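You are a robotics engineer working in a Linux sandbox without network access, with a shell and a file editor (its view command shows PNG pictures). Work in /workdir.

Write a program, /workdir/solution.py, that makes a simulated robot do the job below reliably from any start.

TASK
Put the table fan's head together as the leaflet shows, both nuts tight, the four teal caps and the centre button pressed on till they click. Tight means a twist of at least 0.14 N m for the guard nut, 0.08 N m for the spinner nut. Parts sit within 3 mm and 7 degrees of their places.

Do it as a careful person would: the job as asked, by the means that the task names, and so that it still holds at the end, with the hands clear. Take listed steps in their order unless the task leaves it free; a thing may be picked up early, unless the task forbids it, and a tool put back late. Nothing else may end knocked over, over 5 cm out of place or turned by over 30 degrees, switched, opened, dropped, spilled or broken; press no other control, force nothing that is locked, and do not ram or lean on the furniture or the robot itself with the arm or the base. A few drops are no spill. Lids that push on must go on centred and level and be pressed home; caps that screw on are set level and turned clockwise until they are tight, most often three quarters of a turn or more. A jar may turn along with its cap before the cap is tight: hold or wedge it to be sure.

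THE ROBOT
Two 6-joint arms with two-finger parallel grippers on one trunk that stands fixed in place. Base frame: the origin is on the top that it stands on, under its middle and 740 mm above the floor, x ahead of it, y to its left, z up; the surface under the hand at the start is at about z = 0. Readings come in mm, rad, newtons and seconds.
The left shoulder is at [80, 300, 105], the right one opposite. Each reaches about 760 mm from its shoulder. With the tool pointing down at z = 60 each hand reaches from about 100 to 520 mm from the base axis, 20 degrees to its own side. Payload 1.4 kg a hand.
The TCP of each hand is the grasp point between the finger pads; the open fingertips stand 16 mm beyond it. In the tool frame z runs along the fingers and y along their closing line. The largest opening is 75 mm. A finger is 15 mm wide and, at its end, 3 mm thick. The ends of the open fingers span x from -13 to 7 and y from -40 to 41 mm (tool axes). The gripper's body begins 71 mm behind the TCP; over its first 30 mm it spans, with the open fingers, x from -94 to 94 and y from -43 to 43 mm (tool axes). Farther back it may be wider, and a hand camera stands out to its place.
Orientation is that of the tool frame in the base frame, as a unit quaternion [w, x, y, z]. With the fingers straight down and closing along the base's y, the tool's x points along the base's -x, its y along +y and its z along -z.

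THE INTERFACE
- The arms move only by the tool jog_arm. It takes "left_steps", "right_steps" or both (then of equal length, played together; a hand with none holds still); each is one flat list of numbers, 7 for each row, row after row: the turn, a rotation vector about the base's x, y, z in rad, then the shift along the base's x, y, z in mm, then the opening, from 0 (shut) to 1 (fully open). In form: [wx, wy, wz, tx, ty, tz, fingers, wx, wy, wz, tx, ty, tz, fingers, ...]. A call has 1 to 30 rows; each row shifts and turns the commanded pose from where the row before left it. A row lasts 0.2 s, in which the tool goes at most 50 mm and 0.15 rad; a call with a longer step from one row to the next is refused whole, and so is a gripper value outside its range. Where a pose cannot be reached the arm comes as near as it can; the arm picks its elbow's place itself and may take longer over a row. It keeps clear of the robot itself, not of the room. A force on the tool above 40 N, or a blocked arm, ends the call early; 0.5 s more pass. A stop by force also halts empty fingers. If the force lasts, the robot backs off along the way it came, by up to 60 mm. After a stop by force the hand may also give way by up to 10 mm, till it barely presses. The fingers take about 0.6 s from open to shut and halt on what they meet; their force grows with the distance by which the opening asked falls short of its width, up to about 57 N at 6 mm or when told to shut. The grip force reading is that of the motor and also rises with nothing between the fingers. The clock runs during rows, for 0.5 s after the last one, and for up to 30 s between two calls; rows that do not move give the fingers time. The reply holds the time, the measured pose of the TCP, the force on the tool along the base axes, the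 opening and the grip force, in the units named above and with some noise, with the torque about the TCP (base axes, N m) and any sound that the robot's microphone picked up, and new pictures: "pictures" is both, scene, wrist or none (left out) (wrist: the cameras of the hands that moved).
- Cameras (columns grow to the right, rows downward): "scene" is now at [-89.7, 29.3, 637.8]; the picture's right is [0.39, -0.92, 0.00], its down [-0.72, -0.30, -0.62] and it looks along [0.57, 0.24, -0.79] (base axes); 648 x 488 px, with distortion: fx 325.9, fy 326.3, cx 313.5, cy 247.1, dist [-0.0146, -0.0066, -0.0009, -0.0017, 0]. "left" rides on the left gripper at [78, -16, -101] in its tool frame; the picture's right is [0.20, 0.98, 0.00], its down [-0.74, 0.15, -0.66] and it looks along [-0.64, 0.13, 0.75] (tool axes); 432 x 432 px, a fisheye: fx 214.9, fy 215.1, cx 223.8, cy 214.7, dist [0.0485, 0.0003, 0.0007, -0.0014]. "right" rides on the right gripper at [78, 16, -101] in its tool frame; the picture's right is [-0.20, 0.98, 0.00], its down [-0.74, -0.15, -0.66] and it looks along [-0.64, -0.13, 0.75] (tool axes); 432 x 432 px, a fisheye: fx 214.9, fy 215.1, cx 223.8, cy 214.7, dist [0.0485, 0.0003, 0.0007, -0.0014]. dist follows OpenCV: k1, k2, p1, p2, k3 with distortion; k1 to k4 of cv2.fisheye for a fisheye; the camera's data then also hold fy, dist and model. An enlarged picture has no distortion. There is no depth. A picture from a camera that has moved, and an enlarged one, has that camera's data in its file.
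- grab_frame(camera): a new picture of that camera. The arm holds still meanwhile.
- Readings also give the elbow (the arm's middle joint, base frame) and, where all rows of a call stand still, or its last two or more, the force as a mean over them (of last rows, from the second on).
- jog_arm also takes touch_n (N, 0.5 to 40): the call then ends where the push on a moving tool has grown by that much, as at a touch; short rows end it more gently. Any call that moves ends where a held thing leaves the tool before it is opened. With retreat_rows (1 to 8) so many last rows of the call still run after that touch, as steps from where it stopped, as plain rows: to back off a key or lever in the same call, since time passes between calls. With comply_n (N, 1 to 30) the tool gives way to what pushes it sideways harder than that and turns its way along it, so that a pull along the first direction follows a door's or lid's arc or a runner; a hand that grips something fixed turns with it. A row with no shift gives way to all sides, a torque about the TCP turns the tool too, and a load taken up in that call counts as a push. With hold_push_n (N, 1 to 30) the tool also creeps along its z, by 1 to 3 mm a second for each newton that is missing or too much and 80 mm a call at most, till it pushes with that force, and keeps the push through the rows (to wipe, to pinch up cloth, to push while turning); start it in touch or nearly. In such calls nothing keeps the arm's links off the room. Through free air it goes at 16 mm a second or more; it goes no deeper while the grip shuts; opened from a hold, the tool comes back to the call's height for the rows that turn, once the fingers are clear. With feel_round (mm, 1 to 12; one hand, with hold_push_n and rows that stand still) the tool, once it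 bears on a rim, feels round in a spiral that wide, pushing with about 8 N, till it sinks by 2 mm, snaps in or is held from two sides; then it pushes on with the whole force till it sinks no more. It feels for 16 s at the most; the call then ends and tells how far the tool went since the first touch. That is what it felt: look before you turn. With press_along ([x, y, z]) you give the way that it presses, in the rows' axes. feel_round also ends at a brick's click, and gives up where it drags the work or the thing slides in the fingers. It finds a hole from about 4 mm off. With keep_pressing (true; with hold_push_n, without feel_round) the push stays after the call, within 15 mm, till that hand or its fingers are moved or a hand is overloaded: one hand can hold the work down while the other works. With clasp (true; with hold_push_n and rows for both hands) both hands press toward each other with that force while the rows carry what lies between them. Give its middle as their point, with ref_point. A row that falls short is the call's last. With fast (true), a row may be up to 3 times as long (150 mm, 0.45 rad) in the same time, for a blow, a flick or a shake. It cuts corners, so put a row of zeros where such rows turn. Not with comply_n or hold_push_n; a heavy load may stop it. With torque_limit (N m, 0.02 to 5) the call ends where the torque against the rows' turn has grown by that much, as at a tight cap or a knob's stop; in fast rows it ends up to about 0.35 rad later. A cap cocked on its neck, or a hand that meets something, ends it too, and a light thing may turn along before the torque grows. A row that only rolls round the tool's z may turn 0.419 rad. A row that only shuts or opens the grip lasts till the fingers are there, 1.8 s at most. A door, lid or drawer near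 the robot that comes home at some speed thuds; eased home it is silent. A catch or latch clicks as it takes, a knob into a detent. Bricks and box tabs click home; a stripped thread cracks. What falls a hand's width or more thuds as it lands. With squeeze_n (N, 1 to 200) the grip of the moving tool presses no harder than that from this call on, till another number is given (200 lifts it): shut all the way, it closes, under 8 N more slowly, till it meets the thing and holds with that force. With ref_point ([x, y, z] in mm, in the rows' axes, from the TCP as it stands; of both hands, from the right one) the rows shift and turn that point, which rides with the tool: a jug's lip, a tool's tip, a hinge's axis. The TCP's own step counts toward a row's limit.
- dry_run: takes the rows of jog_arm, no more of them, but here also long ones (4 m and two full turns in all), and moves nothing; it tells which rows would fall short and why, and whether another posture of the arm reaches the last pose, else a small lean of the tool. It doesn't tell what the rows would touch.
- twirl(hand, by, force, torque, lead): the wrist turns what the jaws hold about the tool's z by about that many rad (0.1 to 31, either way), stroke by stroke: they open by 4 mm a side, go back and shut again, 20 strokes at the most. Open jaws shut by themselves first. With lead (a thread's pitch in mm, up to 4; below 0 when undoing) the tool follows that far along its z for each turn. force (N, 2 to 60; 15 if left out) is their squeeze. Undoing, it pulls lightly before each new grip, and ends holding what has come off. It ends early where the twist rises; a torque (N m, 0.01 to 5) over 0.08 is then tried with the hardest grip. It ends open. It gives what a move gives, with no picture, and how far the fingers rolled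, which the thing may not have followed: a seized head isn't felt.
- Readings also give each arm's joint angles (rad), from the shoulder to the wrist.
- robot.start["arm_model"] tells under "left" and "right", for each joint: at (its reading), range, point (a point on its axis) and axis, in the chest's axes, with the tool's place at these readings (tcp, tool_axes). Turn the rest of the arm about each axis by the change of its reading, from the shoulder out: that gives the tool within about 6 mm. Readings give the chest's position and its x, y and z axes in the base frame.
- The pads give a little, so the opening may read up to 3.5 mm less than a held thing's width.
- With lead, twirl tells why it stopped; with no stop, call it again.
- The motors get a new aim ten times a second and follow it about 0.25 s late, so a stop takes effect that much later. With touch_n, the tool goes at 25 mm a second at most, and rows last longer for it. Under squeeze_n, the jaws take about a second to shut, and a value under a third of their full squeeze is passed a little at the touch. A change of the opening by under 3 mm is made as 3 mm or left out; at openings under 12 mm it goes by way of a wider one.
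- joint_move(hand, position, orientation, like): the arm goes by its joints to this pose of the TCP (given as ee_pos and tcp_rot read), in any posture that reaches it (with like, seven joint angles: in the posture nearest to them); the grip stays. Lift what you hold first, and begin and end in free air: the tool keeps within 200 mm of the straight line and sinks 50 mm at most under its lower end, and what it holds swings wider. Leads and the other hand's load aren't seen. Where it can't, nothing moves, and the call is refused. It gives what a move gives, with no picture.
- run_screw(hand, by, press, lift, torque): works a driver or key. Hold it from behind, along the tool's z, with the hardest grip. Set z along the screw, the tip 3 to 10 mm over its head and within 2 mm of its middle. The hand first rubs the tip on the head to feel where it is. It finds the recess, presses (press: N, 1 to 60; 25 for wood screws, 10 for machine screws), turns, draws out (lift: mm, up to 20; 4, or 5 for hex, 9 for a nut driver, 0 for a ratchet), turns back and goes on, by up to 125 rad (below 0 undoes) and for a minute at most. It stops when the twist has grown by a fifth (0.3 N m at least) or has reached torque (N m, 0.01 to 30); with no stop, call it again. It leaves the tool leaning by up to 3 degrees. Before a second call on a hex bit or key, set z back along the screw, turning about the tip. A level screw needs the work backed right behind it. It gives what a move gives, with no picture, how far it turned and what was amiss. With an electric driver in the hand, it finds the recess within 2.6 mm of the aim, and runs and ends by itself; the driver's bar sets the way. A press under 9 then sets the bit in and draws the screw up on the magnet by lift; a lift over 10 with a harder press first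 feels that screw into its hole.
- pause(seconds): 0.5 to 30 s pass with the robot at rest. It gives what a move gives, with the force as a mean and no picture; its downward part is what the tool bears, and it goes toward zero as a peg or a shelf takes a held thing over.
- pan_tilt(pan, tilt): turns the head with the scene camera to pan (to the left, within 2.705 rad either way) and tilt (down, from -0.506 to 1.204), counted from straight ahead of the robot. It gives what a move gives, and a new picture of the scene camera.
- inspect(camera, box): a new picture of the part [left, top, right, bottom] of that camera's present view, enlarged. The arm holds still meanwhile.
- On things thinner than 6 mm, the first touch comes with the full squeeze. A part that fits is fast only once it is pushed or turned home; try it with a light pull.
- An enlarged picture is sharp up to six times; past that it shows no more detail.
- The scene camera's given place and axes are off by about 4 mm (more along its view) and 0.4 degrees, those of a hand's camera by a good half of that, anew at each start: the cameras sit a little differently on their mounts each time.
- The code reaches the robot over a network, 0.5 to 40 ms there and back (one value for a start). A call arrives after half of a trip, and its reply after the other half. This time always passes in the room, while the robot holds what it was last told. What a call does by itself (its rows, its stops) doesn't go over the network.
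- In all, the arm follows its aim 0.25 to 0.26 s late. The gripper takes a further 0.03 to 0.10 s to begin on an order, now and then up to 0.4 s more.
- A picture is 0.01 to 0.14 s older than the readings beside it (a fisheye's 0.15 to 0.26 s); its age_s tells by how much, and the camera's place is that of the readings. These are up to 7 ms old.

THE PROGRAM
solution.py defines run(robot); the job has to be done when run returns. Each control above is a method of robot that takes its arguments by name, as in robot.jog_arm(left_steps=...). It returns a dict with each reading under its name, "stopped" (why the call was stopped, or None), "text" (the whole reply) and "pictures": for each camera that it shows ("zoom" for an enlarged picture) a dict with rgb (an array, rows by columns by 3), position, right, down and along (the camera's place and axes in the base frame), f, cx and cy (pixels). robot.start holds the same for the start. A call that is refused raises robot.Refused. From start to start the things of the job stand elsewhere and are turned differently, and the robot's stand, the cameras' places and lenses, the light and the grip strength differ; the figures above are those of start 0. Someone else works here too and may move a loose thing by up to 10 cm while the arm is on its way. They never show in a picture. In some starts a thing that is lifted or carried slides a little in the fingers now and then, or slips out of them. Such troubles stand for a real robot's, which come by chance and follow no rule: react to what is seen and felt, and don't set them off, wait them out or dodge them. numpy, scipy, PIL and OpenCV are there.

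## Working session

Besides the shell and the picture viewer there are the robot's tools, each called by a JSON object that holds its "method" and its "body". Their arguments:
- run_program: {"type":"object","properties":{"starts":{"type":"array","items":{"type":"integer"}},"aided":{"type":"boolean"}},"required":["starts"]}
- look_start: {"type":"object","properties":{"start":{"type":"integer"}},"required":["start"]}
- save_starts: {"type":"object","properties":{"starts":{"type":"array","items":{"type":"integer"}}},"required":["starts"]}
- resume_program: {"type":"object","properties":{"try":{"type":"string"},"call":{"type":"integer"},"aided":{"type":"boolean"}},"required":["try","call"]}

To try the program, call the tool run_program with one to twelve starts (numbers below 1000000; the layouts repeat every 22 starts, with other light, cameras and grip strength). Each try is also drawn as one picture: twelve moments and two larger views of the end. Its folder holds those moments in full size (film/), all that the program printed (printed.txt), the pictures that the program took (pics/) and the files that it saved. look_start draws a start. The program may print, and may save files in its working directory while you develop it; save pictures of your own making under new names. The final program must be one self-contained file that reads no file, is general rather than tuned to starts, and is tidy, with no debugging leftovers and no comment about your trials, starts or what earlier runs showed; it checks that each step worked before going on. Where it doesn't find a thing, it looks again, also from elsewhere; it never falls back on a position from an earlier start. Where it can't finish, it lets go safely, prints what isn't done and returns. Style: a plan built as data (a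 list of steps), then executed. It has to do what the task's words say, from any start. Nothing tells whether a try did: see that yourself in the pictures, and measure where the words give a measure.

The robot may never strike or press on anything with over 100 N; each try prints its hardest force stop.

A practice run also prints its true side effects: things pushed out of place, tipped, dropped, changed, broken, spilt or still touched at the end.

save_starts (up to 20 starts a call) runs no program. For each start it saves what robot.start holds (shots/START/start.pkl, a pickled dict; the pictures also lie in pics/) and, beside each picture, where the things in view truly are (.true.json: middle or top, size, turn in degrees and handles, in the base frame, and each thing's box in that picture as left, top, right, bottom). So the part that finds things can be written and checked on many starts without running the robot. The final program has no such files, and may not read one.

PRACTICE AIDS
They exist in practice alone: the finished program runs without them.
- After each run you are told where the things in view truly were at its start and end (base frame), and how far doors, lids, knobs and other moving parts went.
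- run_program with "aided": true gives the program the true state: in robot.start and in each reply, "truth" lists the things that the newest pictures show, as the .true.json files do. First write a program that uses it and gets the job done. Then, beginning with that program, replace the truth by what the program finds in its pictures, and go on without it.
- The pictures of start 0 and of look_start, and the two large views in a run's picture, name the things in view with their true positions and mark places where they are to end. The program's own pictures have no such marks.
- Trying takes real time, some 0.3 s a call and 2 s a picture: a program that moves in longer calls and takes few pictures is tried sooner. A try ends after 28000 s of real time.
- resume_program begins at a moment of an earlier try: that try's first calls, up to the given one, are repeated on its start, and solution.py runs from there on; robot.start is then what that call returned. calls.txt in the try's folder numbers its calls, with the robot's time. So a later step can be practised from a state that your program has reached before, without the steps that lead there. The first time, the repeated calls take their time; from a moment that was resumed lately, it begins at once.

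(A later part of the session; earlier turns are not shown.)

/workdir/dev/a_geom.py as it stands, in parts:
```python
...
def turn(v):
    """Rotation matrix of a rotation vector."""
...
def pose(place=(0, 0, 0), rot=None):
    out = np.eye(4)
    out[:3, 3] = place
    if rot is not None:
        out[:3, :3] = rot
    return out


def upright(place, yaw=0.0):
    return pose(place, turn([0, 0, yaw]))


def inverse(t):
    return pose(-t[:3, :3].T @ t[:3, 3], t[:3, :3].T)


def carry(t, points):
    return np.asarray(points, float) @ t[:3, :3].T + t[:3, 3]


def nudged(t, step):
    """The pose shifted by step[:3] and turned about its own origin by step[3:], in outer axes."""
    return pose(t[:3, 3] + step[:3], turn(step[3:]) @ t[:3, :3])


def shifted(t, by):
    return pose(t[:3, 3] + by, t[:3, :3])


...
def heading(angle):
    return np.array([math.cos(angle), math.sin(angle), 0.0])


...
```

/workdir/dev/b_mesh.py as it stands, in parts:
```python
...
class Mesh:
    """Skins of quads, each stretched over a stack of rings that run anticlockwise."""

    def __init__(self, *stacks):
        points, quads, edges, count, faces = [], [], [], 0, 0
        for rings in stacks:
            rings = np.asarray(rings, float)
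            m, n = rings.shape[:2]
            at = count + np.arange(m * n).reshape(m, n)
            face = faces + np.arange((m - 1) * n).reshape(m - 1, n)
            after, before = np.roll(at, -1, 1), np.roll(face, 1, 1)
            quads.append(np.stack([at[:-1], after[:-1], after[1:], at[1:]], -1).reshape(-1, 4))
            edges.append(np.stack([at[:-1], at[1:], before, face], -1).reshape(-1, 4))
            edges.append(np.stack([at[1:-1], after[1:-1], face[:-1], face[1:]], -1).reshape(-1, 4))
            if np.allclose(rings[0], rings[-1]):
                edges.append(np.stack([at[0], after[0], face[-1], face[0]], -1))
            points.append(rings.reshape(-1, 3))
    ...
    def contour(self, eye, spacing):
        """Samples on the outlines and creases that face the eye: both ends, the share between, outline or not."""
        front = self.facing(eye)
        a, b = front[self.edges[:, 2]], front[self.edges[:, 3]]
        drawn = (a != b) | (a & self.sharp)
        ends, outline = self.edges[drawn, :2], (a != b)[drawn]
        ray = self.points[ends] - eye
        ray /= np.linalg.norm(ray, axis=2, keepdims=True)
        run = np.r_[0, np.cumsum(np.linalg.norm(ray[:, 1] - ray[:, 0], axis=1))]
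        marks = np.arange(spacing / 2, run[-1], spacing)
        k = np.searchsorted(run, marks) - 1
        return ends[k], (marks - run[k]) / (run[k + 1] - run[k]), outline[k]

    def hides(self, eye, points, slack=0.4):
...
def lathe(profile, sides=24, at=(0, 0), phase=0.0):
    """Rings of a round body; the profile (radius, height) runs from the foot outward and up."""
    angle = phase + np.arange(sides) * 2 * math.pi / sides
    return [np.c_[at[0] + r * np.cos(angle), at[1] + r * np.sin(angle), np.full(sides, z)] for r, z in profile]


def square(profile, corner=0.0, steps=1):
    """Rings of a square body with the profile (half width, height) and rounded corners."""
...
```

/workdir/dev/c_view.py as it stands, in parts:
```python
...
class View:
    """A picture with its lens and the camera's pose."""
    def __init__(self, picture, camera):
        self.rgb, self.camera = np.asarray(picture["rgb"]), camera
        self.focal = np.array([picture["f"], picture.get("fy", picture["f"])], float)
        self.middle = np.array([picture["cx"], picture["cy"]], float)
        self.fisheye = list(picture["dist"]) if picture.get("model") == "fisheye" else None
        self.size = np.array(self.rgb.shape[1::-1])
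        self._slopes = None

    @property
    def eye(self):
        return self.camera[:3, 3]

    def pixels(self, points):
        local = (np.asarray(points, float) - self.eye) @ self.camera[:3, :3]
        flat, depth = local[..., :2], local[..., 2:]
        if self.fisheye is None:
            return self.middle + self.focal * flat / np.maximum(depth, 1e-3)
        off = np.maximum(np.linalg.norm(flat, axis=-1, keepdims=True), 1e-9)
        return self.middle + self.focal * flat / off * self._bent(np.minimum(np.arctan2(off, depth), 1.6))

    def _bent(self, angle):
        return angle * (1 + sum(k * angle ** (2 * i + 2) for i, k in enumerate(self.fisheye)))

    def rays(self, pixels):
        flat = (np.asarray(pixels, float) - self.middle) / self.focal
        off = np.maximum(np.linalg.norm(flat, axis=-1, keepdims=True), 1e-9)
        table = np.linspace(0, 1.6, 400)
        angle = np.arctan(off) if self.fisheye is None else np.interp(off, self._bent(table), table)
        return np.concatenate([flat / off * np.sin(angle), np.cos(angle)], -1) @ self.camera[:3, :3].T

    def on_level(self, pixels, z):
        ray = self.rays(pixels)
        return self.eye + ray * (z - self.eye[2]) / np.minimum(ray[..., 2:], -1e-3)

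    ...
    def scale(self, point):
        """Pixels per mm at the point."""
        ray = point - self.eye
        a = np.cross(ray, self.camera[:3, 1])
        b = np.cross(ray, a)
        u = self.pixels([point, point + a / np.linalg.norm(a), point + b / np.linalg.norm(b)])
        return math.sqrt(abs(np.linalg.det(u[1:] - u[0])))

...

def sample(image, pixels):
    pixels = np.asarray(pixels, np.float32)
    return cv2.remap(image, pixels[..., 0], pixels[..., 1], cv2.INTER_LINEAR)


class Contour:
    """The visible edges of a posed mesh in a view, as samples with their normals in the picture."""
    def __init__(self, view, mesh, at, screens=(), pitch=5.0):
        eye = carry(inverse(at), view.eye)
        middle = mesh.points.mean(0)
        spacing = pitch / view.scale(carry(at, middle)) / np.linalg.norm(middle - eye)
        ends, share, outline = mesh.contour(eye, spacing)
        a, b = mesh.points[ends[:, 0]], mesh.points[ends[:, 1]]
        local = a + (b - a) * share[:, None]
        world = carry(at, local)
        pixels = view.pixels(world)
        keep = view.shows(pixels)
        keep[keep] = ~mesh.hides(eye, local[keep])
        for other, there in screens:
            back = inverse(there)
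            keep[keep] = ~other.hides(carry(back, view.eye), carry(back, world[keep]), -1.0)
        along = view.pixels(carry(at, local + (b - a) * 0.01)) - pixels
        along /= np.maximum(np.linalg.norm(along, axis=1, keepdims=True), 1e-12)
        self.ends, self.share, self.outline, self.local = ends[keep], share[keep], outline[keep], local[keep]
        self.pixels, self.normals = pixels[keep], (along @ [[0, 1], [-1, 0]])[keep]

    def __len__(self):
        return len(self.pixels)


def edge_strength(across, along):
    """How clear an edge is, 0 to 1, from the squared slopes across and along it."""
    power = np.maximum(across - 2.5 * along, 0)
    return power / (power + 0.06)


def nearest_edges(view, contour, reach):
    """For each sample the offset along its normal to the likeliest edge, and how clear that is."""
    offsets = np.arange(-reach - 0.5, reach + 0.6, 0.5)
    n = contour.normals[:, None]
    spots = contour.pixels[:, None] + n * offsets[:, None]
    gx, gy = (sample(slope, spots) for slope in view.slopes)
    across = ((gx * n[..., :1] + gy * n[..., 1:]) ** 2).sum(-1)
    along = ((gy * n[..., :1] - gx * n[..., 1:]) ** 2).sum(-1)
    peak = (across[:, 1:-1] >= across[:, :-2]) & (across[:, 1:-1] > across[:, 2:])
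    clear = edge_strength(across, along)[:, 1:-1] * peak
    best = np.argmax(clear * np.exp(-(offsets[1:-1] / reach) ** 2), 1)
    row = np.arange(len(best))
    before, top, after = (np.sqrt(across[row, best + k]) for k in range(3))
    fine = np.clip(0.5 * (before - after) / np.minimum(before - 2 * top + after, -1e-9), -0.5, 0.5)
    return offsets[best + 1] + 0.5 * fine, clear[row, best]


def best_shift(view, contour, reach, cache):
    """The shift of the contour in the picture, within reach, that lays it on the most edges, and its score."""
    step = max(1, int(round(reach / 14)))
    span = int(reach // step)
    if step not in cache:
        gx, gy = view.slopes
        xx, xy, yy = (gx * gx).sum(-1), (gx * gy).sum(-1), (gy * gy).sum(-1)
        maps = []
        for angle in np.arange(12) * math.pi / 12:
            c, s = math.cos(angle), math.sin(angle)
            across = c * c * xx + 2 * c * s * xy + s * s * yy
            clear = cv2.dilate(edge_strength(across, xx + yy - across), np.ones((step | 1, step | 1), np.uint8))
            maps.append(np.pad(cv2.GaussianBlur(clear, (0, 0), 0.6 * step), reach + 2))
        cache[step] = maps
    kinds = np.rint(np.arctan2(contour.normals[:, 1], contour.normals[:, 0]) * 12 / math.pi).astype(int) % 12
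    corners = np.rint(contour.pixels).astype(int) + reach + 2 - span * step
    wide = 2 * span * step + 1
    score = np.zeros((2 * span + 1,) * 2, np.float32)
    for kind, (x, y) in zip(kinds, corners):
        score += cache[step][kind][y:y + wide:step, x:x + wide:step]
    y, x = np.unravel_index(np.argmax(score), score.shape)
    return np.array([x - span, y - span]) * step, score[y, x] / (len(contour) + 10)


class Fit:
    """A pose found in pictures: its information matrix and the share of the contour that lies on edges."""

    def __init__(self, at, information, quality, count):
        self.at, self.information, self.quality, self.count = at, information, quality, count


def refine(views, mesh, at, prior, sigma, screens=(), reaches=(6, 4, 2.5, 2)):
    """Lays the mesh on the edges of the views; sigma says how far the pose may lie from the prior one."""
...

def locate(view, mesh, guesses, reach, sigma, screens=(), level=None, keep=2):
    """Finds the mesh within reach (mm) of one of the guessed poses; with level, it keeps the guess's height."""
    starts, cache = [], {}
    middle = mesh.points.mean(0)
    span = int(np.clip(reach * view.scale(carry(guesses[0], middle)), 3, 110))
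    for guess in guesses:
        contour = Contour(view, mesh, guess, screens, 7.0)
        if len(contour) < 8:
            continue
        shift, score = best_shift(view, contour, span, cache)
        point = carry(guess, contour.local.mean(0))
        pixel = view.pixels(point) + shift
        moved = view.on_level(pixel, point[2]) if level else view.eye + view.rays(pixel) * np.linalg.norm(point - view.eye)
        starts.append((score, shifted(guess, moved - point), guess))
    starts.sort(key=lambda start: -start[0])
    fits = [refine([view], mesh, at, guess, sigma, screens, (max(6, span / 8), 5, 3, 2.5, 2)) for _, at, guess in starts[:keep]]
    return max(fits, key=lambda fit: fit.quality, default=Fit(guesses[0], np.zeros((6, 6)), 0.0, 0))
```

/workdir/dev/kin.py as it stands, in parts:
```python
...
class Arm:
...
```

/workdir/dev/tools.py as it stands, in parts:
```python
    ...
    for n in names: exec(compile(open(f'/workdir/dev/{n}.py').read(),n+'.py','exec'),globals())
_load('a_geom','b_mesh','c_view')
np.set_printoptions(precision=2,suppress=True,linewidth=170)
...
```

```bash
cd /workdir; python3 - <<'E'
import re
s=open('dev/b_mesh.py').read()
s=s.replace('''    """Skins of quads, each stretched over a stack of rings that run anticlockwise."""

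    def __init__(self, *stacks):
''','''    """Skins of quads, each stretched over a stack of rings that run anticlockwise.

    tone is the way in which the thing's colour mostly differs from what lies behind it.
    """

    def __init__(self, *stacks, tone=(0, 0, 0)):
        self.tone = np.array(tone, float)
''')
s=s.replace('''"""Samples on the outlines and creases that face the eye: both ends, the share between, outline or not."""''','''"""Samples on the outlines and creases that face the eye: both ends, the share between, an outline's way out."""''')
s=s.replace('''        ends, outline = self.edges[drawn, :2], (a != b)[drawn]
''','''        ends = self.edges[drawn, :2]
        out = (self.normals[self.edges[drawn, 2:]].sum(1) * (a != b)[drawn, None])
''').replace("outline[k]\n","out[k]\n")
open('dev/b_mesh.py','w').write(s)
s=open('dev/c_view.py').read()
i=s.index('    @property\n    def slopes'); j=s.index('def sample(')
s=s[:i]+'''    @property
    def slopes(self):
        """Slopes of the colours along the columns and the rows, and a gain that lifts those in dark places."""
        if self._slopes is None:
            level = cv2.GaussianBlur(self.rgb.astype(np.float32), (0, 0), 0.9)
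            light = cv2.GaussianBlur(level.mean(2), (0, 0), 2.0) + 6
            gain = 25 / (light * np.percentile(light, 60))
            self._slopes = [cv2.Sobel(level, cv2.CV_32F, *order, ksize=3) / 8 for order in ((1, 0), (0, 1))] + [gain]
        return self._slopes


'''+s[j:]
s=s.replace("ends, share, outline = mesh.contour","ends, share, out = mesh.contour")
i=s.index('        self.ends, self.share, self.outline'); j=s.index('    def __len__')
s=s[:i]+'''        normals = along @ [[0, 1], [-1, 0]]
        outward = np.sign(((view.pixels(carry(at, local + out * 0.01)) - pixels) * normals).sum(1))
        self.ends, self.share, self.local, self.pixels = ends[keep], share[keep], local[keep], pixels[keep]
        self.normals = (normals * np.where(outward < 0, -1, 1)[:, None])[keep]
        self.outline, self.tone = (out.any(1) & mesh.tone.any())[keep], mesh.tone

'''+s[j:]
s=s.replace('''    gx, gy = (sample(slope, spots) for slope in view.slopes)
    across = ((gx * n[..., :1] + gy * n[..., 1:]) ** 2).sum(-1)
''','''    gx, gy, gain = (sample(slope, spots) for slope in view.slopes)
    change = gx * n[..., :1] + gy * n[..., 1:]
    across = (change ** 2).sum(-1)
''').replace('''    clear = edge_strength(across, along)[:, 1:-1] * peak
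''','''    fitting = np.where(contour.outline[:, None] & (change @ contour.tone > 0), 0.3, 1.0)
    clear = (edge_strength(across * gain, along * gain) * fitting)[:, 1:-1] * peak
''')
i=s.index('def best_shift'); j=s.index('class Fit')
s=s[:i]+'''def best_shift(view, contour, reach):
    """The shift of the contour in the picture, within reach, that lays it on the most edges, and its score."""
    step = max(1, int(round(reach / 14)))
    span, margin = int(reach // step), 14 * step + 8
    key = (step, tuple(contour.tone))
    if key not in view.edge_maps:
        gx, gy, gain = view.slopes
        xx, xy, yy = ((a * b).sum(-1) * gain for a, b in ((gx, gx), (gx, gy), (gy, gy)))
        tx, ty = gx @ contour.tone, gy @ contour.tone
        maps = {}
        for kind in range(12):
            c, s = math.cos(kind * math.pi / 12), math.sin(kind * math.pi / 12)
            across = c * c * xx + 2 * c * s * xy + s * s * yy
            clear = edge_strength(across, xx + yy - across)
            rising = c * tx + s * ty > 0
            for name, share in (((kind, False), 1.0), ((kind, True), 1 - 0.7 * rising), ((kind + 12, True), 0.3 + 0.7 * rising)):
                wide = cv2.dilate((clear * share).astype(np.float32), np.ones((step | 1, step | 1), np.uint8))
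                maps[name] = np.pad(cv2.GaussianBlur(wide, (0, 0), 0.6 * step), margin)
            maps[kind + 12, False] = maps[kind, False]
        view.edge_maps[key] = maps
    kinds = np.rint(np.arctan2(contour.normals[:, 1], contour.normals[:, 0]) * 12 / math.pi).astype(int) % 24
    corners = np.rint(contour.pixels).astype(int) + margin - span * step
    wide = 2 * span * step + 1
    score = np.zeros((2 * span + 1,) * 2, np.float32)
    for kind, outline, (x, y) in zip(kinds, contour.outline, corners):
        score += view.edge_maps[key][kind, bool(outline)][y:y + wide:step, x:x + wide:step]
    y, x = np.unravel_index(np.argmax(score), score.shape)
    return np.array([x - span, y - span]) * step, score[y, x] / (len(contour) + 10)


'''+s[j:]
s=s.replace("        self._slopes = None\n\n    @property\n    def eye","        self._slopes, self.edge_maps = None, {}\n\n    @property\n    def eye")
i=s.index('def locate')
s=s[:i]+'''def slide(view, mesh, at, reach, screens, level):
    """The pose moved across the view, by up to reach pixels, onto the most edges, and its score."""
    contour = Contour(view, mesh, at, screens, 7.0)
    if len(contour) < 8:
        return at, 0.0
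    shift, score = best_shift(view, contour, reach)
    point = carry(at, contour.local.mean(0))
    pixel = view.pixels(point) + shift
    if level:
        return shifted(at, view.on_level(pixel, point[2]) - point), score
    ray = (point - view.eye) / np.linalg.norm(point - view.eye)
    swing = turn(np.cross(ray, view.rays(pixel)))
    return pose(view.eye - swing @ view.eye, swing) @ at, score


def locate(view, mesh, guesses, reach, sigma, screens=(), level=False, keep=3):
    """Finds the mesh within reach (mm) of one of the guessed poses; with level, it slides at the guess's height."""
    span = int(np.clip(reach * view.scale(carry(guesses[0], mesh.points.mean(0))), 3, 110))
    starts = []
    for guess in guesses:
        at, score = slide(view, mesh, guess, span, screens, level)
        if span > 24:
            at, score = slide(view, mesh, at, 22, screens, level)
        starts.append((score, at, guess))
    starts.sort(key=lambda start: -start[0])
    fits = [refine([view], mesh, at, guess, sigma, screens, (8, 6, 4, 3, 2)) for _, at, guess in starts[:keep]]
    return max(fits, key=lambda fit: fit.quality)

'''
open('dev/c_view.py','w').write(s)
E
cat > dev/d_parts.py <<'E'

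# ---------------------------------------------------------------- the parts, each about the middle of its foot

WHITE = (1, 1, 1)
PIN_CIRCLE = 91.0
PIN_PLACES = [PIN_CIRCLE * heading((k + 0.5) * math.pi / 2) for k in range(4)]


def housing_mesh():
    body = square([(0, 0), (32, 0), (32, 59)], 11.7, 4) + square([(29.5, 62), (0, 62)], 11.5, 4)
    return Mesh(body, square([(12, 62), (12, 64.5), (0, 64.5)]), lathe([(10, 64.5), (10, 77), (0, 77)]),
                lathe([(3, 77), (3, 114), (2, 115), (0, 115)], 16), square([(44.5, 0), (44.5, 30), (32.3, 30), (32.3, 0)]))


def rear_guard_mesh():
    rim = lathe([(27, 0), (27, 3)])
    hole = [np.c_[12.4 * ring[:, :2] / np.abs(ring[:, :2]).max(1, keepdims=True), ring[:, 2]] for ring in rim]
    pins = [lathe([(0, 31), (8, 31), (8, 34), (3, 34), (3, 47), (2, 48), (0, 48)], 16, at) for at in PIN_PLACES]
    return Mesh(lathe([(79, 24), (81, 24), (81, 34), (79, 34), (79, 24)], 32), [hole[0], *rim, hole[1], hole[0]], *pins, tone=WHITE)


def front_guard_mesh():
    hub = lathe([(6.2, 33), (22, 33), (22, 41), (21, 42), (7.2, 42), (6.2, 41), (6.2, 33)])
    eyes = [lathe([(3.4, 0), (8, 0), (8, 3), (3.4, 3), (3.4, 0)], 16, at) for at in PIN_PLACES]
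    return Mesh(lathe([(79, 0), (81, 0), (81, 10), (79, 10), (79, 0)], 32), hub, *eyes, tone=WHITE)

E
sed -i "s/_load('a_geom','b_mesh','c_view')/_load('a_geom','b_mesh','c_view','d_parts')/" dev/tools.py
cat >> dev/tools.py <<'E'
def as_view(c):
    R=Rotation.from_matrix(np.array([c['right'],c['down'],c['along']]).T).as_matrix()
    return View(c,pose(c['position'],R))
E
cat > dev/cal1.py <<'E'
import sys; sys.path.insert(0,'/workdir/dev')
from tools import *
from kin import Arm
from scipy.optimize import least_squares
M={'housing':housing_mesh(),'rear':rear_guard_mesh(),'front':front_guard_mesh()}
def chain(A,q):
    T=np.eye(4); out=[]
    for i in range(6):
        R=turn(A.ax[i]*(q[i]-A.at[i])); T=T@pose(A.pt[i]-R@A.pt[i],R); out.append(T)
    return out
def grav(A,q):
    C=chain(A,q); P=A.pt
    com=[(1,1.47,(P[1]+P[2])/2),(2,0.98,(P[2]+P[3])/2),(3,0.47,(P[3]+P[4])/2),(4,0.4,P[5]+[0,0,20]),(5,0.8,P[5]+[0,0,-45])]
    tau=np.zeros(6)
    for k,m,c in com:
        w=carry(C[k],c)
        for j in range(k+1): tau[j]+=(C[j][:3,:3]@A.ax[j])@np.cross(w-carry(C[j],P[j]),[0,0,-9.81*m])/1000
    return tau
def truecam(A,x,q,cam):
    dq=x[:6]+x[12:18]*grav(A,q)
    return chain(A,q+dq)[-1]@inverse(chain(A,q)[-1])@cam@pose(x[6:9],turn(x[9:12]))
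SIG=np.r_[[.03]*6,2,2,2,[.005]*3,[.01]*6]
def process(run):
    shots,truth,st=pickle.load(open(f'/workdir/runs/{run}/shots.pkl','rb')); A=Arm(st)
    T={t['name']:t for t in truth}
    O={k:upright(T[n]['centre'][:2]+[11],T[n]['yaw']*DEG) for k,n in(('housing','fan housing'),('rear','rear guard'),('front','front guard'))}
    x=np.zeros(18); obs=[]
    for name,c,q,p,R,cp in shots:
        v=as_view(c); given=v.camera; v.camera=truecam(A,x,q,given)
        G=O[name]; ray=G[:3,3]-v.eye
        f=locate(v,M[name],[shifted(G,ray*k) for k in(0,-.03,.03,-.06,.06)],25 if len(obs)<4 else 10,[10,10,10,.1,.1,.1])
        if f.quality>0.45: obs.append((name,q,given,inverse(v.camera)@f.at,f,v))
        else: print('bad',name,f.quality); continue
        def res(x):
            return np.r_[np.concatenate([gap(truecam(A,x,q,g)@rel,O[n])/[1,1,1,.005,.005,.005] for n,q,g,rel,_,_ in obs]),x/SIG]
        if len(obs)<8 or len(obs)%4==0: x=least_squares(res,x,x_scale=SIG,max_nfev=4).x
    x=least_squares(res,x,x_scale=SIG).x
    print('offs',x[:6]/DEG,'mount',x[6:9],x[9:12]/DEG,'compl deg/Nm',x[12:]/DEG)
    for n,q,g,rel,f,v in obs: print(n[:4],f'{f.quality:.2f}',gap(g@rel,O[n])*([1]*3+[1/DEG]*3),gap(truecam(A,x,q,g)@rel,O[n])*([1]*3+[1/DEG]*3),grav(A,q)[1:])
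    pickle.dump(([(n,q,g,rel,f.information,v.camera) for n,q,g,rel,f,v in obs],O,st,x),open(f'/workdir/runs/{run}/obs.pkl','wb'))
if __name__=='__main__':
    np.set_printoptions(formatter={'float':lambda v:f'{v:5.2f}'})
    for r in sys.argv[1:]: process(r)
E
time python3 dev/cal1.py 008_start2 008_start7
```

```text
offs [ 0.57 -4.88  8.06 -5.78  2.41  5.83] mount [-6.41 -1.08 -4.08] [-0.60  0.43  0.48] compl deg/Nm [-0.00  0.18 -0.69  0.92  0.67 -0.00]
hous 0.75 [-31.69 -4.32 -11.64 -0.11  4.92 -6.03] [ 1.89 -5.61  0.17  0.13 -0.20 -0.08] [ 8.40  5.91  0.67 -0.00  0.00]
hous 0.78 [-8.93 14.76 -9.78  2.27  4.26 -6.03] [ 0.88 -0.56  0.93  0.13  0.31 -0.05] [10.95  6.06  0.94 -0.00  0.00]
hous 0.79 [-18.37 19.22 -10.63  3.35  6.42 -5.51] [ 2.06 -2.02  0.16  0.45  0.92  0.04] [11.04  5.96  0.83 -0.25  0.00]
hous 0.80 [-8.36 16.06 -9.47  2.24  4.27 -5.92] [ 1.30  0.65  1.03  0.12  0.31  0.06] [11.04  6.06  0.93 -0.00  0.00]
hous 0.76 [-1.54  6.60 -7.64  0.29  2.50 -5.70] [ 0.58  1.60  0.93 -0.68  0.19  0.05] [11.04  5.94  0.83  0.25  0.00]
hous 0.78 [-9.24 14.55 -9.87  2.23  4.26 -6.08] [ 0.55 -1.05  0.81  0.08  0.33 -0.10] [10.98  6.08  0.95 -0.00  0.00]
hous 0.81 [-5.37 21.45 -15.43  4.28  3.44 -5.62] [-1.34 -0.50 -0.45 -0.07  0.06 -0.17] [ 8.96  6.70  1.39 -0.00  0.00]
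hous 0.81 [-8.50 15.77 -9.88  2.26  4.24 -5.93] [ 1.21  0.02  0.72  0.09  0.32  0.05] [11.00  6.07  0.95 -0.00  0.00]
hous 0.78 [-13.11  8.18 -8.55  0.80  5.07 -5.73] [ 2.81  0.09  1.38  0.19  0.48  0.13] [11.20  5.56  0.55 -0.00  0.00]
hous 0.79 [-9.15 14.72 -9.67  2.21  4.25 -6.07] [ 0.55 -0.97  0.86  0.08  0.32 -0.09] [11.04  6.07  0.94 -0.00  0.00]
hous 0.77 [-6.93 28.34 -6.67  4.62  4.75 -5.77] [ 0.90 -1.15  0.52  0.53  0.67 -0.25] [11.74  6.27  1.22 -0.14  0.00]
hous 0.75 [-13.15  0.52 -11.58  0.27  3.69 -5.84] [-0.04  0.24  1.05 -0.50 -0.31  0.07] [ 8.96  6.02  0.72  0.15  0.00]
hous 0.75 [-7.82 15.63 -10.88  3.12  5.48 -5.80] [ 1.54  1.56  0.57  0.49  0.82  0.03] [10.93  5.80  0.73 -0.14  0.00]
hous 0.75 [-5.31  2.63 -7.85 -0.12  2.19 -5.54] [ 0.09  0.30  3.05 -0.19  0.16  0.15] [10.21  6.04  0.80  0.30  0.00]
hous 0.81 [-17.52 19.52 -13.78  3.81  6.63 -5.27] [ 1.70 -0.51 -2.77  0.17  0.29 -0.16] [10.21  6.03  0.81 -0.30 -0.00]
hous 0.70 [-16.86 -0.72 -10.03 -0.43  6.02 -5.29] [ 2.70  0.82  1.60  0.20  0.35  0.02] [10.18  5.36  0.10 -0.00 -0.00]
hous 0.71 [-19.34 11.65 -20.03  2.87  4.14 -5.89] [-2.13  0.82 -2.19  0.03  0.09  0.03] [ 7.44  5.90  1.07  0.00  0.00]
hous 0.76 [-15.89 -7.26 -24.58  1.65  4.16 -5.79] [ 0.28 -0.13 -0.82 -0.35 -0.71  0.19] [ 4.77  6.24  0.94  0.06  0.00]
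hous 0.78 [-27.53  5.42 -13.68  1.18  7.27 -5.26] [ 4.41 -0.91 -0.47  0.42  1.31  0.17] [10.04  5.44  0.28 -0.23  0.00]
hous 0.74 [-8.68 -5.88 -7.92 -1.34  3.92 -5.27] [ 1.18  3.45  1.29 -1.22  0.19  0.16] [10.10  5.45  0.28  0.23  0.00]
rear 0.69 [-17.58 -4.12 -34.64  3.17  3.95 -5.63] [ 0.84 -1.83 -0.21  0.03 -0.03  0.05] [10.15  6.58  1.28 -0.00  0.00]
rear 0.71 [-11.79  3.45 -32.04  4.20  3.59 -5.38] [ 0.31 -4.22 -0.94  0.07  0.12 -0.16] [11.27  6.81  1.47 -0.00  0.00]
rear 0.69 [-6.81 -0.97 -26.14  3.23  2.06 -5.18] [-0.72 -2.56 -0.19 -0.13 -0.02 -0.06] [11.22  6.77  1.44  0.14  0.00]
rear 0.70 [-10.08  3.12 -30.27  4.10  3.67 -5.36] [ 1.79 -5.70 -1.49  0.11  0.25 -0.14] [12.49  6.82  1.47 -0.00  0.00]
fron 0.67 [-17.53 15.50  5.74  0.23  5.80 -5.34] [ 1.10  2.57  0.65 -0.21 -0.39 -0.03] [ 7.19  5.44  0.10 -0.00  0.00]
fron 0.69 [-8.45 20.50  4.06  1.13  6.08 -5.37] [ 1.88  5.85  1.05 -0.42  0.26 -0.07] [ 8.30  5.42  0.11 -0.00 -0.00]
fron 0.68 [-9.79 22.65  0.58  2.03  5.75 -5.73] [ 1.85  5.29  0.57 -0.26  0.30 -0.08] [ 7.02  5.69  0.35 -0.06  0.00]
fron 0.68 [-4.20 17.92 -1.12  1.63  5.01 -5.86] [ 0.59  8.18 -0.47 -0.97  0.01 -0.23] [ 6.96  5.70  0.36  0.06  0.00]
fron 0.62 [-2.58 22.74 -7.08  3.20  3.91 -5.86] [ 1.98  7.69 -2.04 -0.71 -0.27  0.12] [ 4.90  6.16  0.82  0.00  0.00]
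offs [ 0.09 -0.33  0.42  0.21  0.50  1.96] mount [ 1.27  0.31  1.99] [-0.03  0.11 -0.07] compl deg/Nm [ 0.00  0.03 -0.06  0.34  0.18 -0.01]
hous 0.78 [-4.59 -3.27 -1.04  0.38 -0.40 -2.14] [-0.35  0.03 -1.98  0.24  0.01 -0.09] [ 8.42  5.90  0.67  0.00  0.00]
hous 0.82 [ 2.35 -0.47  1.53  0.26 -0.74 -1.89] [ 0.26  0.05  0.03 -0.02 -0.01  0.10] [11.01  6.07  0.95  0.00  0.00]
hous 0.77 [-0.17 -1.19  1.71  0.52 -0.02 -1.76] [-0.11 -0.21  0.76  0.04 -0.07  0.08] [11.09  5.93  0.83 -0.25  0.00]
hous 0.79 [ 2.44  0.46  1.65  0.28 -0.74 -1.76] [ 0.40  0.99  0.16  0.01 -0.02  0.23] [11.06  6.08  0.94 -0.00  0.00]
hous 0.80 [ 4.37 -0.33  1.67 -0.26 -1.32 -1.83] [ 0.08  0.04 -0.00 -0.15  0.06  0.06] [11.05  5.95  0.84  0.25  0.00]
hous 0.80 [ 1.60 -1.56  1.78  0.23 -0.75 -2.00] [-0.38 -1.10  0.33 -0.05 -0.03 -0.01] [11.02  6.08  0.95 -0.00  0.00]
hous 0.76 [ 3.79  1.51  1.47  0.73 -1.21 -1.35] [ 0.18 -0.13  0.20 -0.14 -0.17  0.32] [ 8.95  6.70  1.39 -0.00  0.00]
hous 0.80 [ 2.15 -0.21  1.40  0.21 -0.72 -1.84] [ 0.03  0.20 -0.08 -0.09  0.02  0.14] [10.94  6.09  0.96  0.00  0.00]
hous 0.77 [ 0.81 -2.23  1.27 -0.16 -0.41 -1.95] [ 0.58  0.80 -0.50  0.01  0.01  0.11] [11.26  5.54  0.55 -0.00  0.00]
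hous 0.79 [ 1.64 -1.25  1.68  0.24 -0.74 -2.00] [-0.38 -0.80  0.21 -0.04 -0.02 -0.02] [11.06  6.07  0.94 -0.00  0.00]
hous 0.80 [ 2.67  1.62  2.70  0.70 -0.44 -1.48] [-0.29 -0.51  1.01 -0.09  0.10  0.25] [11.76  6.27  1.22 -0.14  0.00]
hous 0.76 [ 0.23 -2.35  1.30 -0.07 -0.94 -1.92] [ 0.21  0.27 -0.64 -0.04 -0.06  0.09] [ 8.96  6.02  0.72  0.14  0.00]
hous 0.76 [ 2.62 -3.92  2.06  0.07 -0.21 -1.91] [ 0.42 -0.29  0.46 -0.11 -0.01  0.07] [10.95  5.80  0.73 -0.14  0.00]
hous 0.78 [ 3.16 -2.28  2.20 -0.13 -1.51 -1.85] [-0.45 -0.70 -0.37 -0.01  0.00 -0.03] [10.26  6.03  0.80  0.31  0.00]
hous 0.83 [-1.41 -1.16  0.61  0.49  0.20 -1.64] [ 0.13 -0.16  0.69 -0.08 -0.06  0.10] [10.26  6.03  0.80 -0.31 -0.00]
hous 0.74 [-2.15 -5.34  0.88 -0.61 -0.01 -1.99] [-0.09  0.81 -0.96 -0.02  0.04 -0.00] [10.22  5.37  0.12 -0.00  0.00]
hous 0.76 [ 2.34 -1.87  1.45  0.40 -0.70 -1.81] [ 0.22  0.69 -0.34 -0.07  0.05  0.11] [ 7.41  5.92  1.07  0.00  0.00]
hous 0.71 [-2.03 -5.44  0.79  0.36 -0.61 -1.76] [ 0.26  0.69 -1.01  0.01  0.06  0.23] [ 4.75  6.23  0.94  0.06  0.00]
hous 0.77 [-1.88 -5.52  0.26 -0.03  0.31 -2.03] [-0.10 -0.22 -0.20  0.08 -0.06 -0.11] [10.03  5.45  0.29 -0.23  0.00]
hous 0.73 [ 1.72 -3.95  2.08 -0.76 -0.81 -1.96] [-0.06 -0.05 -0.41 -0.09 -0.01 -0.02] [10.07  5.45  0.29  0.23  0.00]
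rear 0.73 [ 0.39 -1.13  1.57  0.91 -0.89 -1.44] [ 0.71  2.44 -0.75  0.05 -0.02  0.34] [10.22  6.58  1.28  0.00  0.00]
rear 0.73 [ 0.09 -1.05  1.43  1.09 -1.03 -1.40] [-0.61 -0.57 -0.53 -0.07 -0.01  0.16] [11.29  6.81  1.48 -0.00  0.00]
rear 0.74 [ 0.97  0.38  2.85  1.12 -1.65 -1.22] [-0.07  0.67  0.04  0.07 -0.07  0.28] [11.25  6.77  1.44  0.14  0.00]
rear 0.76 [-0.89 -1.10  1.55  1.22 -1.16 -1.33] [-0.68 -1.13  0.20  0.04 -0.12  0.21] [12.52  6.83  1.48  0.00  0.00]
fron 0.72 [-3.40 -0.09  1.78 -0.76  0.13 -2.69] [-0.85  0.19  0.33 -0.21 -0.00 -0.71] [ 7.27  5.44  0.11 -0.00 -0.00]
fron 0.69 [-1.70 -1.43  1.72 -0.87  0.56 -2.65] [-0.41 -0.20  0.75 -0.35  0.33 -0.67] [ 7.48  5.43  0.10  0.00  0.00]
fron 0.72 [-0.91 -2.00  1.76 -0.78  0.26 -2.52] [ 0.17 -0.39  1.05 -0.56  0.15 -0.48] [ 6.14  5.70  0.35 -0.06  0.00]
fron 0.70 [-1.12 -2.33  1.42 -0.82  0.09 -2.72] [-1.04 -1.47  0.89 -0.40  0.20 -0.68] [ 6.10  5.71  0.36  0.06  0.00]
fron 0.66 [ 0.25 -1.57  1.11 -0.35 -0.28 -2.40] [ 0.16 -0.61  0.77 -0.41  0.18 -0.37] [ 4.04  6.16  0.82 -0.00  0.00]
real	0m36.282s
user	0m32.909s
sys	0m2.196s
```

```bash
cd /workdir; cat > dev/cal2.py <<'E'
import sys; sys.path.insert(0,'/workdir/dev')
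from cal1 import *
np.set_printoptions(formatter={'float':lambda v:f'{v:5.2f}'})
def fit(run,use,show=False):
    obs,O,st,_=pickle.load(open(f'/workdir/runs/{run}/obs.pkl','rb')); A=Arm(st)
    Q=np.array([o[1] for o in obs]); D=np.clip(np.diff(np.vstack([A.at,Q]),axis=0)/0.004,-1,1); G=[grav(A,q) for q in Q]
    T0=pose(A.tcp,A.R0); F=[chain(A,q)[-1]@T0 for q in Q]
    blocks=dict(off=[.05]*6,tool=[10,10,10,.1,.1,.1],comp=[1e-6,.003,.003,.02,.02,1e-6],back=[.005]*6,base=[3,3,3,.01,.01,.01],rear=[.5,.5,.1,1e-4,1e-4,.01],front=[.5,.5,.1,1e-4,1e-4,.01],
       gain=[.02]*6,link=[2]*6,sin=[.01]*6,cos=[.01]*6)
    use=use+['rear','front']; S=np.concatenate([blocks[u] for u in use])
    def res(x):
        P={k:np.zeros(6) for k in blocks}; P.update({u:(x*S)[6*i:6*i+6] for i,u in enumerate(use)}); out=[]
        for (n,q,g,rel,I,_),d,tau,f in zip(obs,D,G,F):
            dq=P['off']+P['comp']*tau-P['back']*d+P['gain']*(q-A.at)+P['sin']*np.sin(2*q)+P['cos']*np.cos(2*q)
            C=chain(A,q+dq); T=C[-1]@T0
            T=shifted(T,C[1][:3,:3]@[P['link'][0],0,P['link'][1]]+C[2][:3,:3]@[P['link'][2],0,P['link'][3]]+C[3][:3,:3]@[P['link'][4],0,P['link'][5]])
            T=nudged(np.eye(4),P['base'])@T@nudged(np.eye(4),P['tool'])
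            out.append(gap(T@inverse(f)@g@rel,nudged(O[n],P[n]) if n in P else O[n]))
        return np.array(out),P
    W=np.array([.4,.4,.4,.002,.002,.002])
    x=least_squares(lambda x:np.r_[(res(x)[0]/W).ravel(),x],np.zeros(len(S)),max_nfev=8).x
    r,P=res(x); k=np.array([1]*3+[1/DEG]*3)
    print(run,use[:-2],'rms',np.sqrt((r**2).mean(0))*k)
    if show:
        for u in use: print('   ',u,P[u]*(k if u in('tool','base','rear','front') else 1 if u=='link' else 1/DEG))
    return r*k
if __name__=='__main__':
  for run in ('008_start2','008_start7'):
    fit(run,['tool'],1); fit(run,['off','tool']); fit(run,['off','tool','comp']); fit(run,['off','tool','comp','back'],1); fit(run,['off','tool','comp','back','base']);fit(run,['off','tool','comp','back','link']); fit(run,['off','tool','comp','back','gain'],1)
E
time python3 dev/cal2.py
```

```text
008_start2 ['tool'] rms [ 3.63  6.31  4.29  2.08  1.43  0.47]
    tool [-6.49 -8.30 -7.30 -2.56 -4.33 -5.54]
    rear [ 0.55 -3.29 -1.41 -0.00  0.00 -0.05]
    front [-1.20  4.13  1.46  0.00  0.02  0.16]
008_start2 ['off', 'tool'] rms [ 1.21  1.81  2.72  0.42  0.31  0.15]
008_start2 ['off', 'tool', 'comp'] rms [ 0.99  1.70  0.89  0.33  0.36  0.15]
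008_start2 ['off', 'tool', 'comp', 'back'] rms [ 0.93  1.38  0.89  0.30  0.34  0.15]
    off [ 1.23 -5.30  8.54 -5.84  3.16  1.54]
    tool [ 0.74 -5.93 -3.41 -0.37 -0.37 -4.68]
    comp [ 0.00  0.20 -0.69  0.64  1.44  0.00]
    back [ 0.14  0.09  0.09  0.02 -0.05 -0.05]
    rear [ 0.25 -4.60 -0.02 -0.00 -0.00 -0.14]
    front [ 1.99  7.67 -0.10 -0.00 -0.00 -0.11]
008_start2 ['off', 'tool', 'comp', 'back', 'base'] rms [ 0.38  0.31  0.25  0.08  0.07  0.07]
008_start2 ['off', 'tool', 'comp', 'back', 'link'] rms [ 0.94  1.32  0.82  0.18  0.19  0.13]
008_start2 ['off', 'tool', 'comp', 'back', 'gain'] rms [ 0.99  0.97  0.84  0.30  0.31  0.21]
    off [ 0.66 -2.38  6.08 -5.12  3.10  1.54]
    tool [ 1.53 -6.05 -0.64 -0.40 -0.36 -4.62]
    comp [ 0.00 -0.12 -0.35 -0.22  0.07  0.00]
    back [ 0.14  0.07  0.06  0.03 -0.05 -0.08]
    gain [ 1.38  1.99 -0.74 -1.36 -0.51  0.01]
    rear [-0.15 -1.83  0.04 -0.00  0.00  0.08]
    front [ 0.48  6.16 -0.08 -0.00 -0.00 -0.59]
008_start7 ['tool'] rms [ 1.17  1.28  0.80  0.22  0.31  0.13]
    tool [ 0.86  0.86  0.86 -0.47  0.44 -1.92]
    rear [ 0.98  0.28  0.18  0.00 -0.00  0.18]
    front [-1.19 -0.49  0.13 -0.00  0.00 -0.65]
008_start7 ['off', 'tool'] rms [ 0.52  0.74  0.77  0.14  0.21  0.11]
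008_start7 ['off', 'tool', 'comp'] rms [ 0.39  0.68  0.64  0.19  0.10  0.11]
008_start7 ['off', 'tool', 'comp', 'back'] rms [ 0.30  0.44  0.60  0.17  0.10  0.10]
    off [ 0.10 -0.19  0.49  0.23  0.49  0.38]
    tool [-1.17  0.51  0.91 -0.07 -0.08 -1.64]
    comp [-0.00  0.02 -0.09  0.38  0.65 -0.00]
    back [ 0.09 -0.03 -0.04 -0.01  0.02  0.06]
    rear [-0.27  0.22 -0.07  0.00 -0.00  0.20]
    front [-0.32 -0.40  0.22 -0.00  0.00 -0.64]
008_start7 ['off', 'tool', 'comp', 'back', 'base'] rms [ 0.23  0.30  0.24  0.06  0.06  0.04]
008_start7 ['off', 'tool', 'comp', 'back', 'link'] rms [ 0.30  0.43  0.60  0.18  0.09  0.10]
008_start7 ['off', 'tool', 'comp', 'back', 'gain'] rms [ 0.29  0.43  0.59  0.17  0.11  0.10]
    off [ 0.13  0.03  0.16  0.21  0.50  0.38]
    tool [-1.22  0.53  0.84 -0.06 -0.07 -1.64]
    comp [ 0.00  0.00 -0.03  0.43  0.40 -0.00]
    back [ 0.09 -0.03 -0.04 -0.01  0.02  0.07]
    gain [-0.06  0.22  0.04  0.15 -0.18  0.03]
    rear [-0.22  0.13 -0.07  0.00 -0.00  0.19]
    front [-0.22 -0.35  0.22 -0.00  0.00 -0.62]
real	0m16.655s
user	0m19.229s
sys	0m0.078s
```

```bash
cd /workdir; cat > dev/cal3.py <<'E'
from cal2 import *
for run in ('008_start2','008_start7'):
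    fit(run,['tool','base'],1); fit(run,['tool','base','back']); fit(run,['off','tool','back','base'],1); r=fit(run,['off','tool','comp','back','base'],1); fit(run,['off','tool','comp','back','base','gain']); fit(run,['off','tool','comp','back','base','link']); fit(run,['off','tool','comp','back','base','sin','cos'])
print(r[[1,3,5,7,9]])
E
cd dev; sed -i 's/base=\[3,3,3,.01,.01,.01\]/base=[15,15,15,.06,.06,.06]/' cal2.py; time python3 cal3.py
```

```text
008_start2 ['tool', 'base'] rms [ 1.78  3.27  4.19  1.04  0.58  0.39]
    tool [-0.23 -7.93 -8.20 -1.16 -1.12 -5.72]
    base [18.22 -5.61 -28.75  0.04 -3.87  0.45]
    rear [ 1.66 -4.30  0.38 -0.00 -0.00 -0.72]
    front [ 2.84  6.20 -1.05  0.01  0.01  0.59]
008_start2 ['tool', 'base', 'back'] rms [ 1.74  3.12  3.82  0.89  0.66  0.47]
008_start2 ['off', 'tool', 'back', 'base'] rms [ 0.39  0.33  0.47  0.12  0.16  0.09]
    off [ 1.55  0.92 -0.08 -4.89  3.54  1.33]
    tool [-0.71 -4.72 -1.48  0.19  0.23 -4.13]
    back [ 0.10 -0.00  0.02  0.02  0.02  0.04]
    base [-12.92 -3.79  2.62 -0.57 -0.75  1.14]
    rear [ 0.17  0.27  0.08 -0.00 -0.00  0.03]
    front [-0.02  0.05  0.16  0.00  0.00 -0.10]
008_start2 ['off', 'tool', 'comp', 'back', 'base'] rms [ 0.37  0.30  0.25  0.08  0.07  0.07]
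    off [ 1.49  0.27  0.21 -5.05  3.38  1.34]
    tool [-0.59 -4.62  1.83  0.20  0.09 -4.20]
    comp [ 0.00  0.04  0.01  0.33  0.93 -0.00]
    back [ 0.09  0.01  0.00 -0.00  0.00 -0.01]
    base [-12.52 -3.63  4.39 -0.44 -0.90  1.11]
    rear [ 0.19  0.05 -0.02 -0.00 -0.00  0.01]
    front [-0.05  0.11  0.07 -0.00 -0.00 -0.01]
008_start2 ['off', 'tool', 'comp', 'back', 'base', 'gain'] rms [ 0.36  0.30  0.26  0.08  0.07  0.07]
008_start2 ['off', 'tool', 'comp', 'back', 'base', 'link'] rms [ 0.35  0.30  0.25  0.08  0.07  0.07]
008_start2 ['off', 'tool', 'comp', 'back', 'base', 'sin', 'cos'] rms [ 0.34  0.30  0.26  0.08  0.07  0.07]
008_start7 ['tool', 'base'] rms [ 0.49  0.86  0.61  0.16  0.28  0.09]
    tool [-1.47  0.13 -0.78 -0.17  0.08 -2.14]
    base [-1.80  3.59 -2.13  0.56  0.20 -0.08]
    rear [-0.24  0.61  0.18  0.00 -0.00 -0.01]
    front [-1.63 -0.27  0.13 -0.00  0.01 -0.56]
008_start7 ['tool', 'base', 'back'] rms [ 0.44  0.46  0.53  0.14  0.26  0.08]
008_start7 ['off', 'tool', 'back', 'base'] rms [ 0.28  0.33  0.45  0.10  0.18  0.08]
    off [-0.08  1.34 -0.58  0.66  0.19  0.39]
    tool [-1.27  0.45 -1.96 -0.08  0.06 -1.68]
    back [ 0.11 -0.03 -0.02  0.01  0.04  0.05]
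    base [ 1.24  0.92 -3.93 -0.14 -1.03 -0.15]
    rear [-0.41  0.08  0.07 -0.00 -0.00  0.02]
    front [-0.30  0.05  0.13  0.00  0.00 -0.57]
008_start7 ['off', 'tool', 'comp', 'back', 'base'] rms [ 0.23  0.31  0.23  0.06  0.06  0.04]
    off [-0.16  0.78 -0.09  0.35  0.04  0.40]
    tool [-1.15  0.58  1.55 -0.04 -0.13 -1.74]
    comp [ 0.00  0.04 -0.00  0.38  1.15 -0.00]
    back [ 0.10  0.01 -0.01 -0.00  0.02 -0.01]
    base [ 1.81  1.22 -1.16 -0.01 -1.24 -0.19]
    rear [-0.40 -0.09 -0.02 -0.00 -0.00 -0.00]
    front [-0.27  0.16  0.05 -0.00  0.00 -0.48]
008_start7 ['off', 'tool', 'comp', 'back', 'base', 'gain'] rms [ 0.21  0.29  0.22  0.06  0.06  0.04]
008_start7 ['off', 'tool', 'comp', 'back', 'base', 'link'] rms [ 0.21  0.30  0.23  0.06  0.06  0.04]
008_start7 ['off', 'tool', 'comp', 'back', 'base', 'sin', 'cos'] rms [ 0.20  0.25  0.21  0.06  0.06  0.04]
[[ 0.54  0.77  0.02  0.03 -0.03  0.08]
 [-0.02  0.37 -0.13  0.10 -0.02  0.02]
 [-0.20 -0.38  0.07 -0.00 -0.01 -0.03]
 [-0.20 -0.09 -0.10 -0.01  0.00 -0.02]
 [-0.19 -0.04 -0.05  0.02 -0.01 -0.03]]
real	0m22.431s
user	0m23.765s
sys	0m0.140s
```

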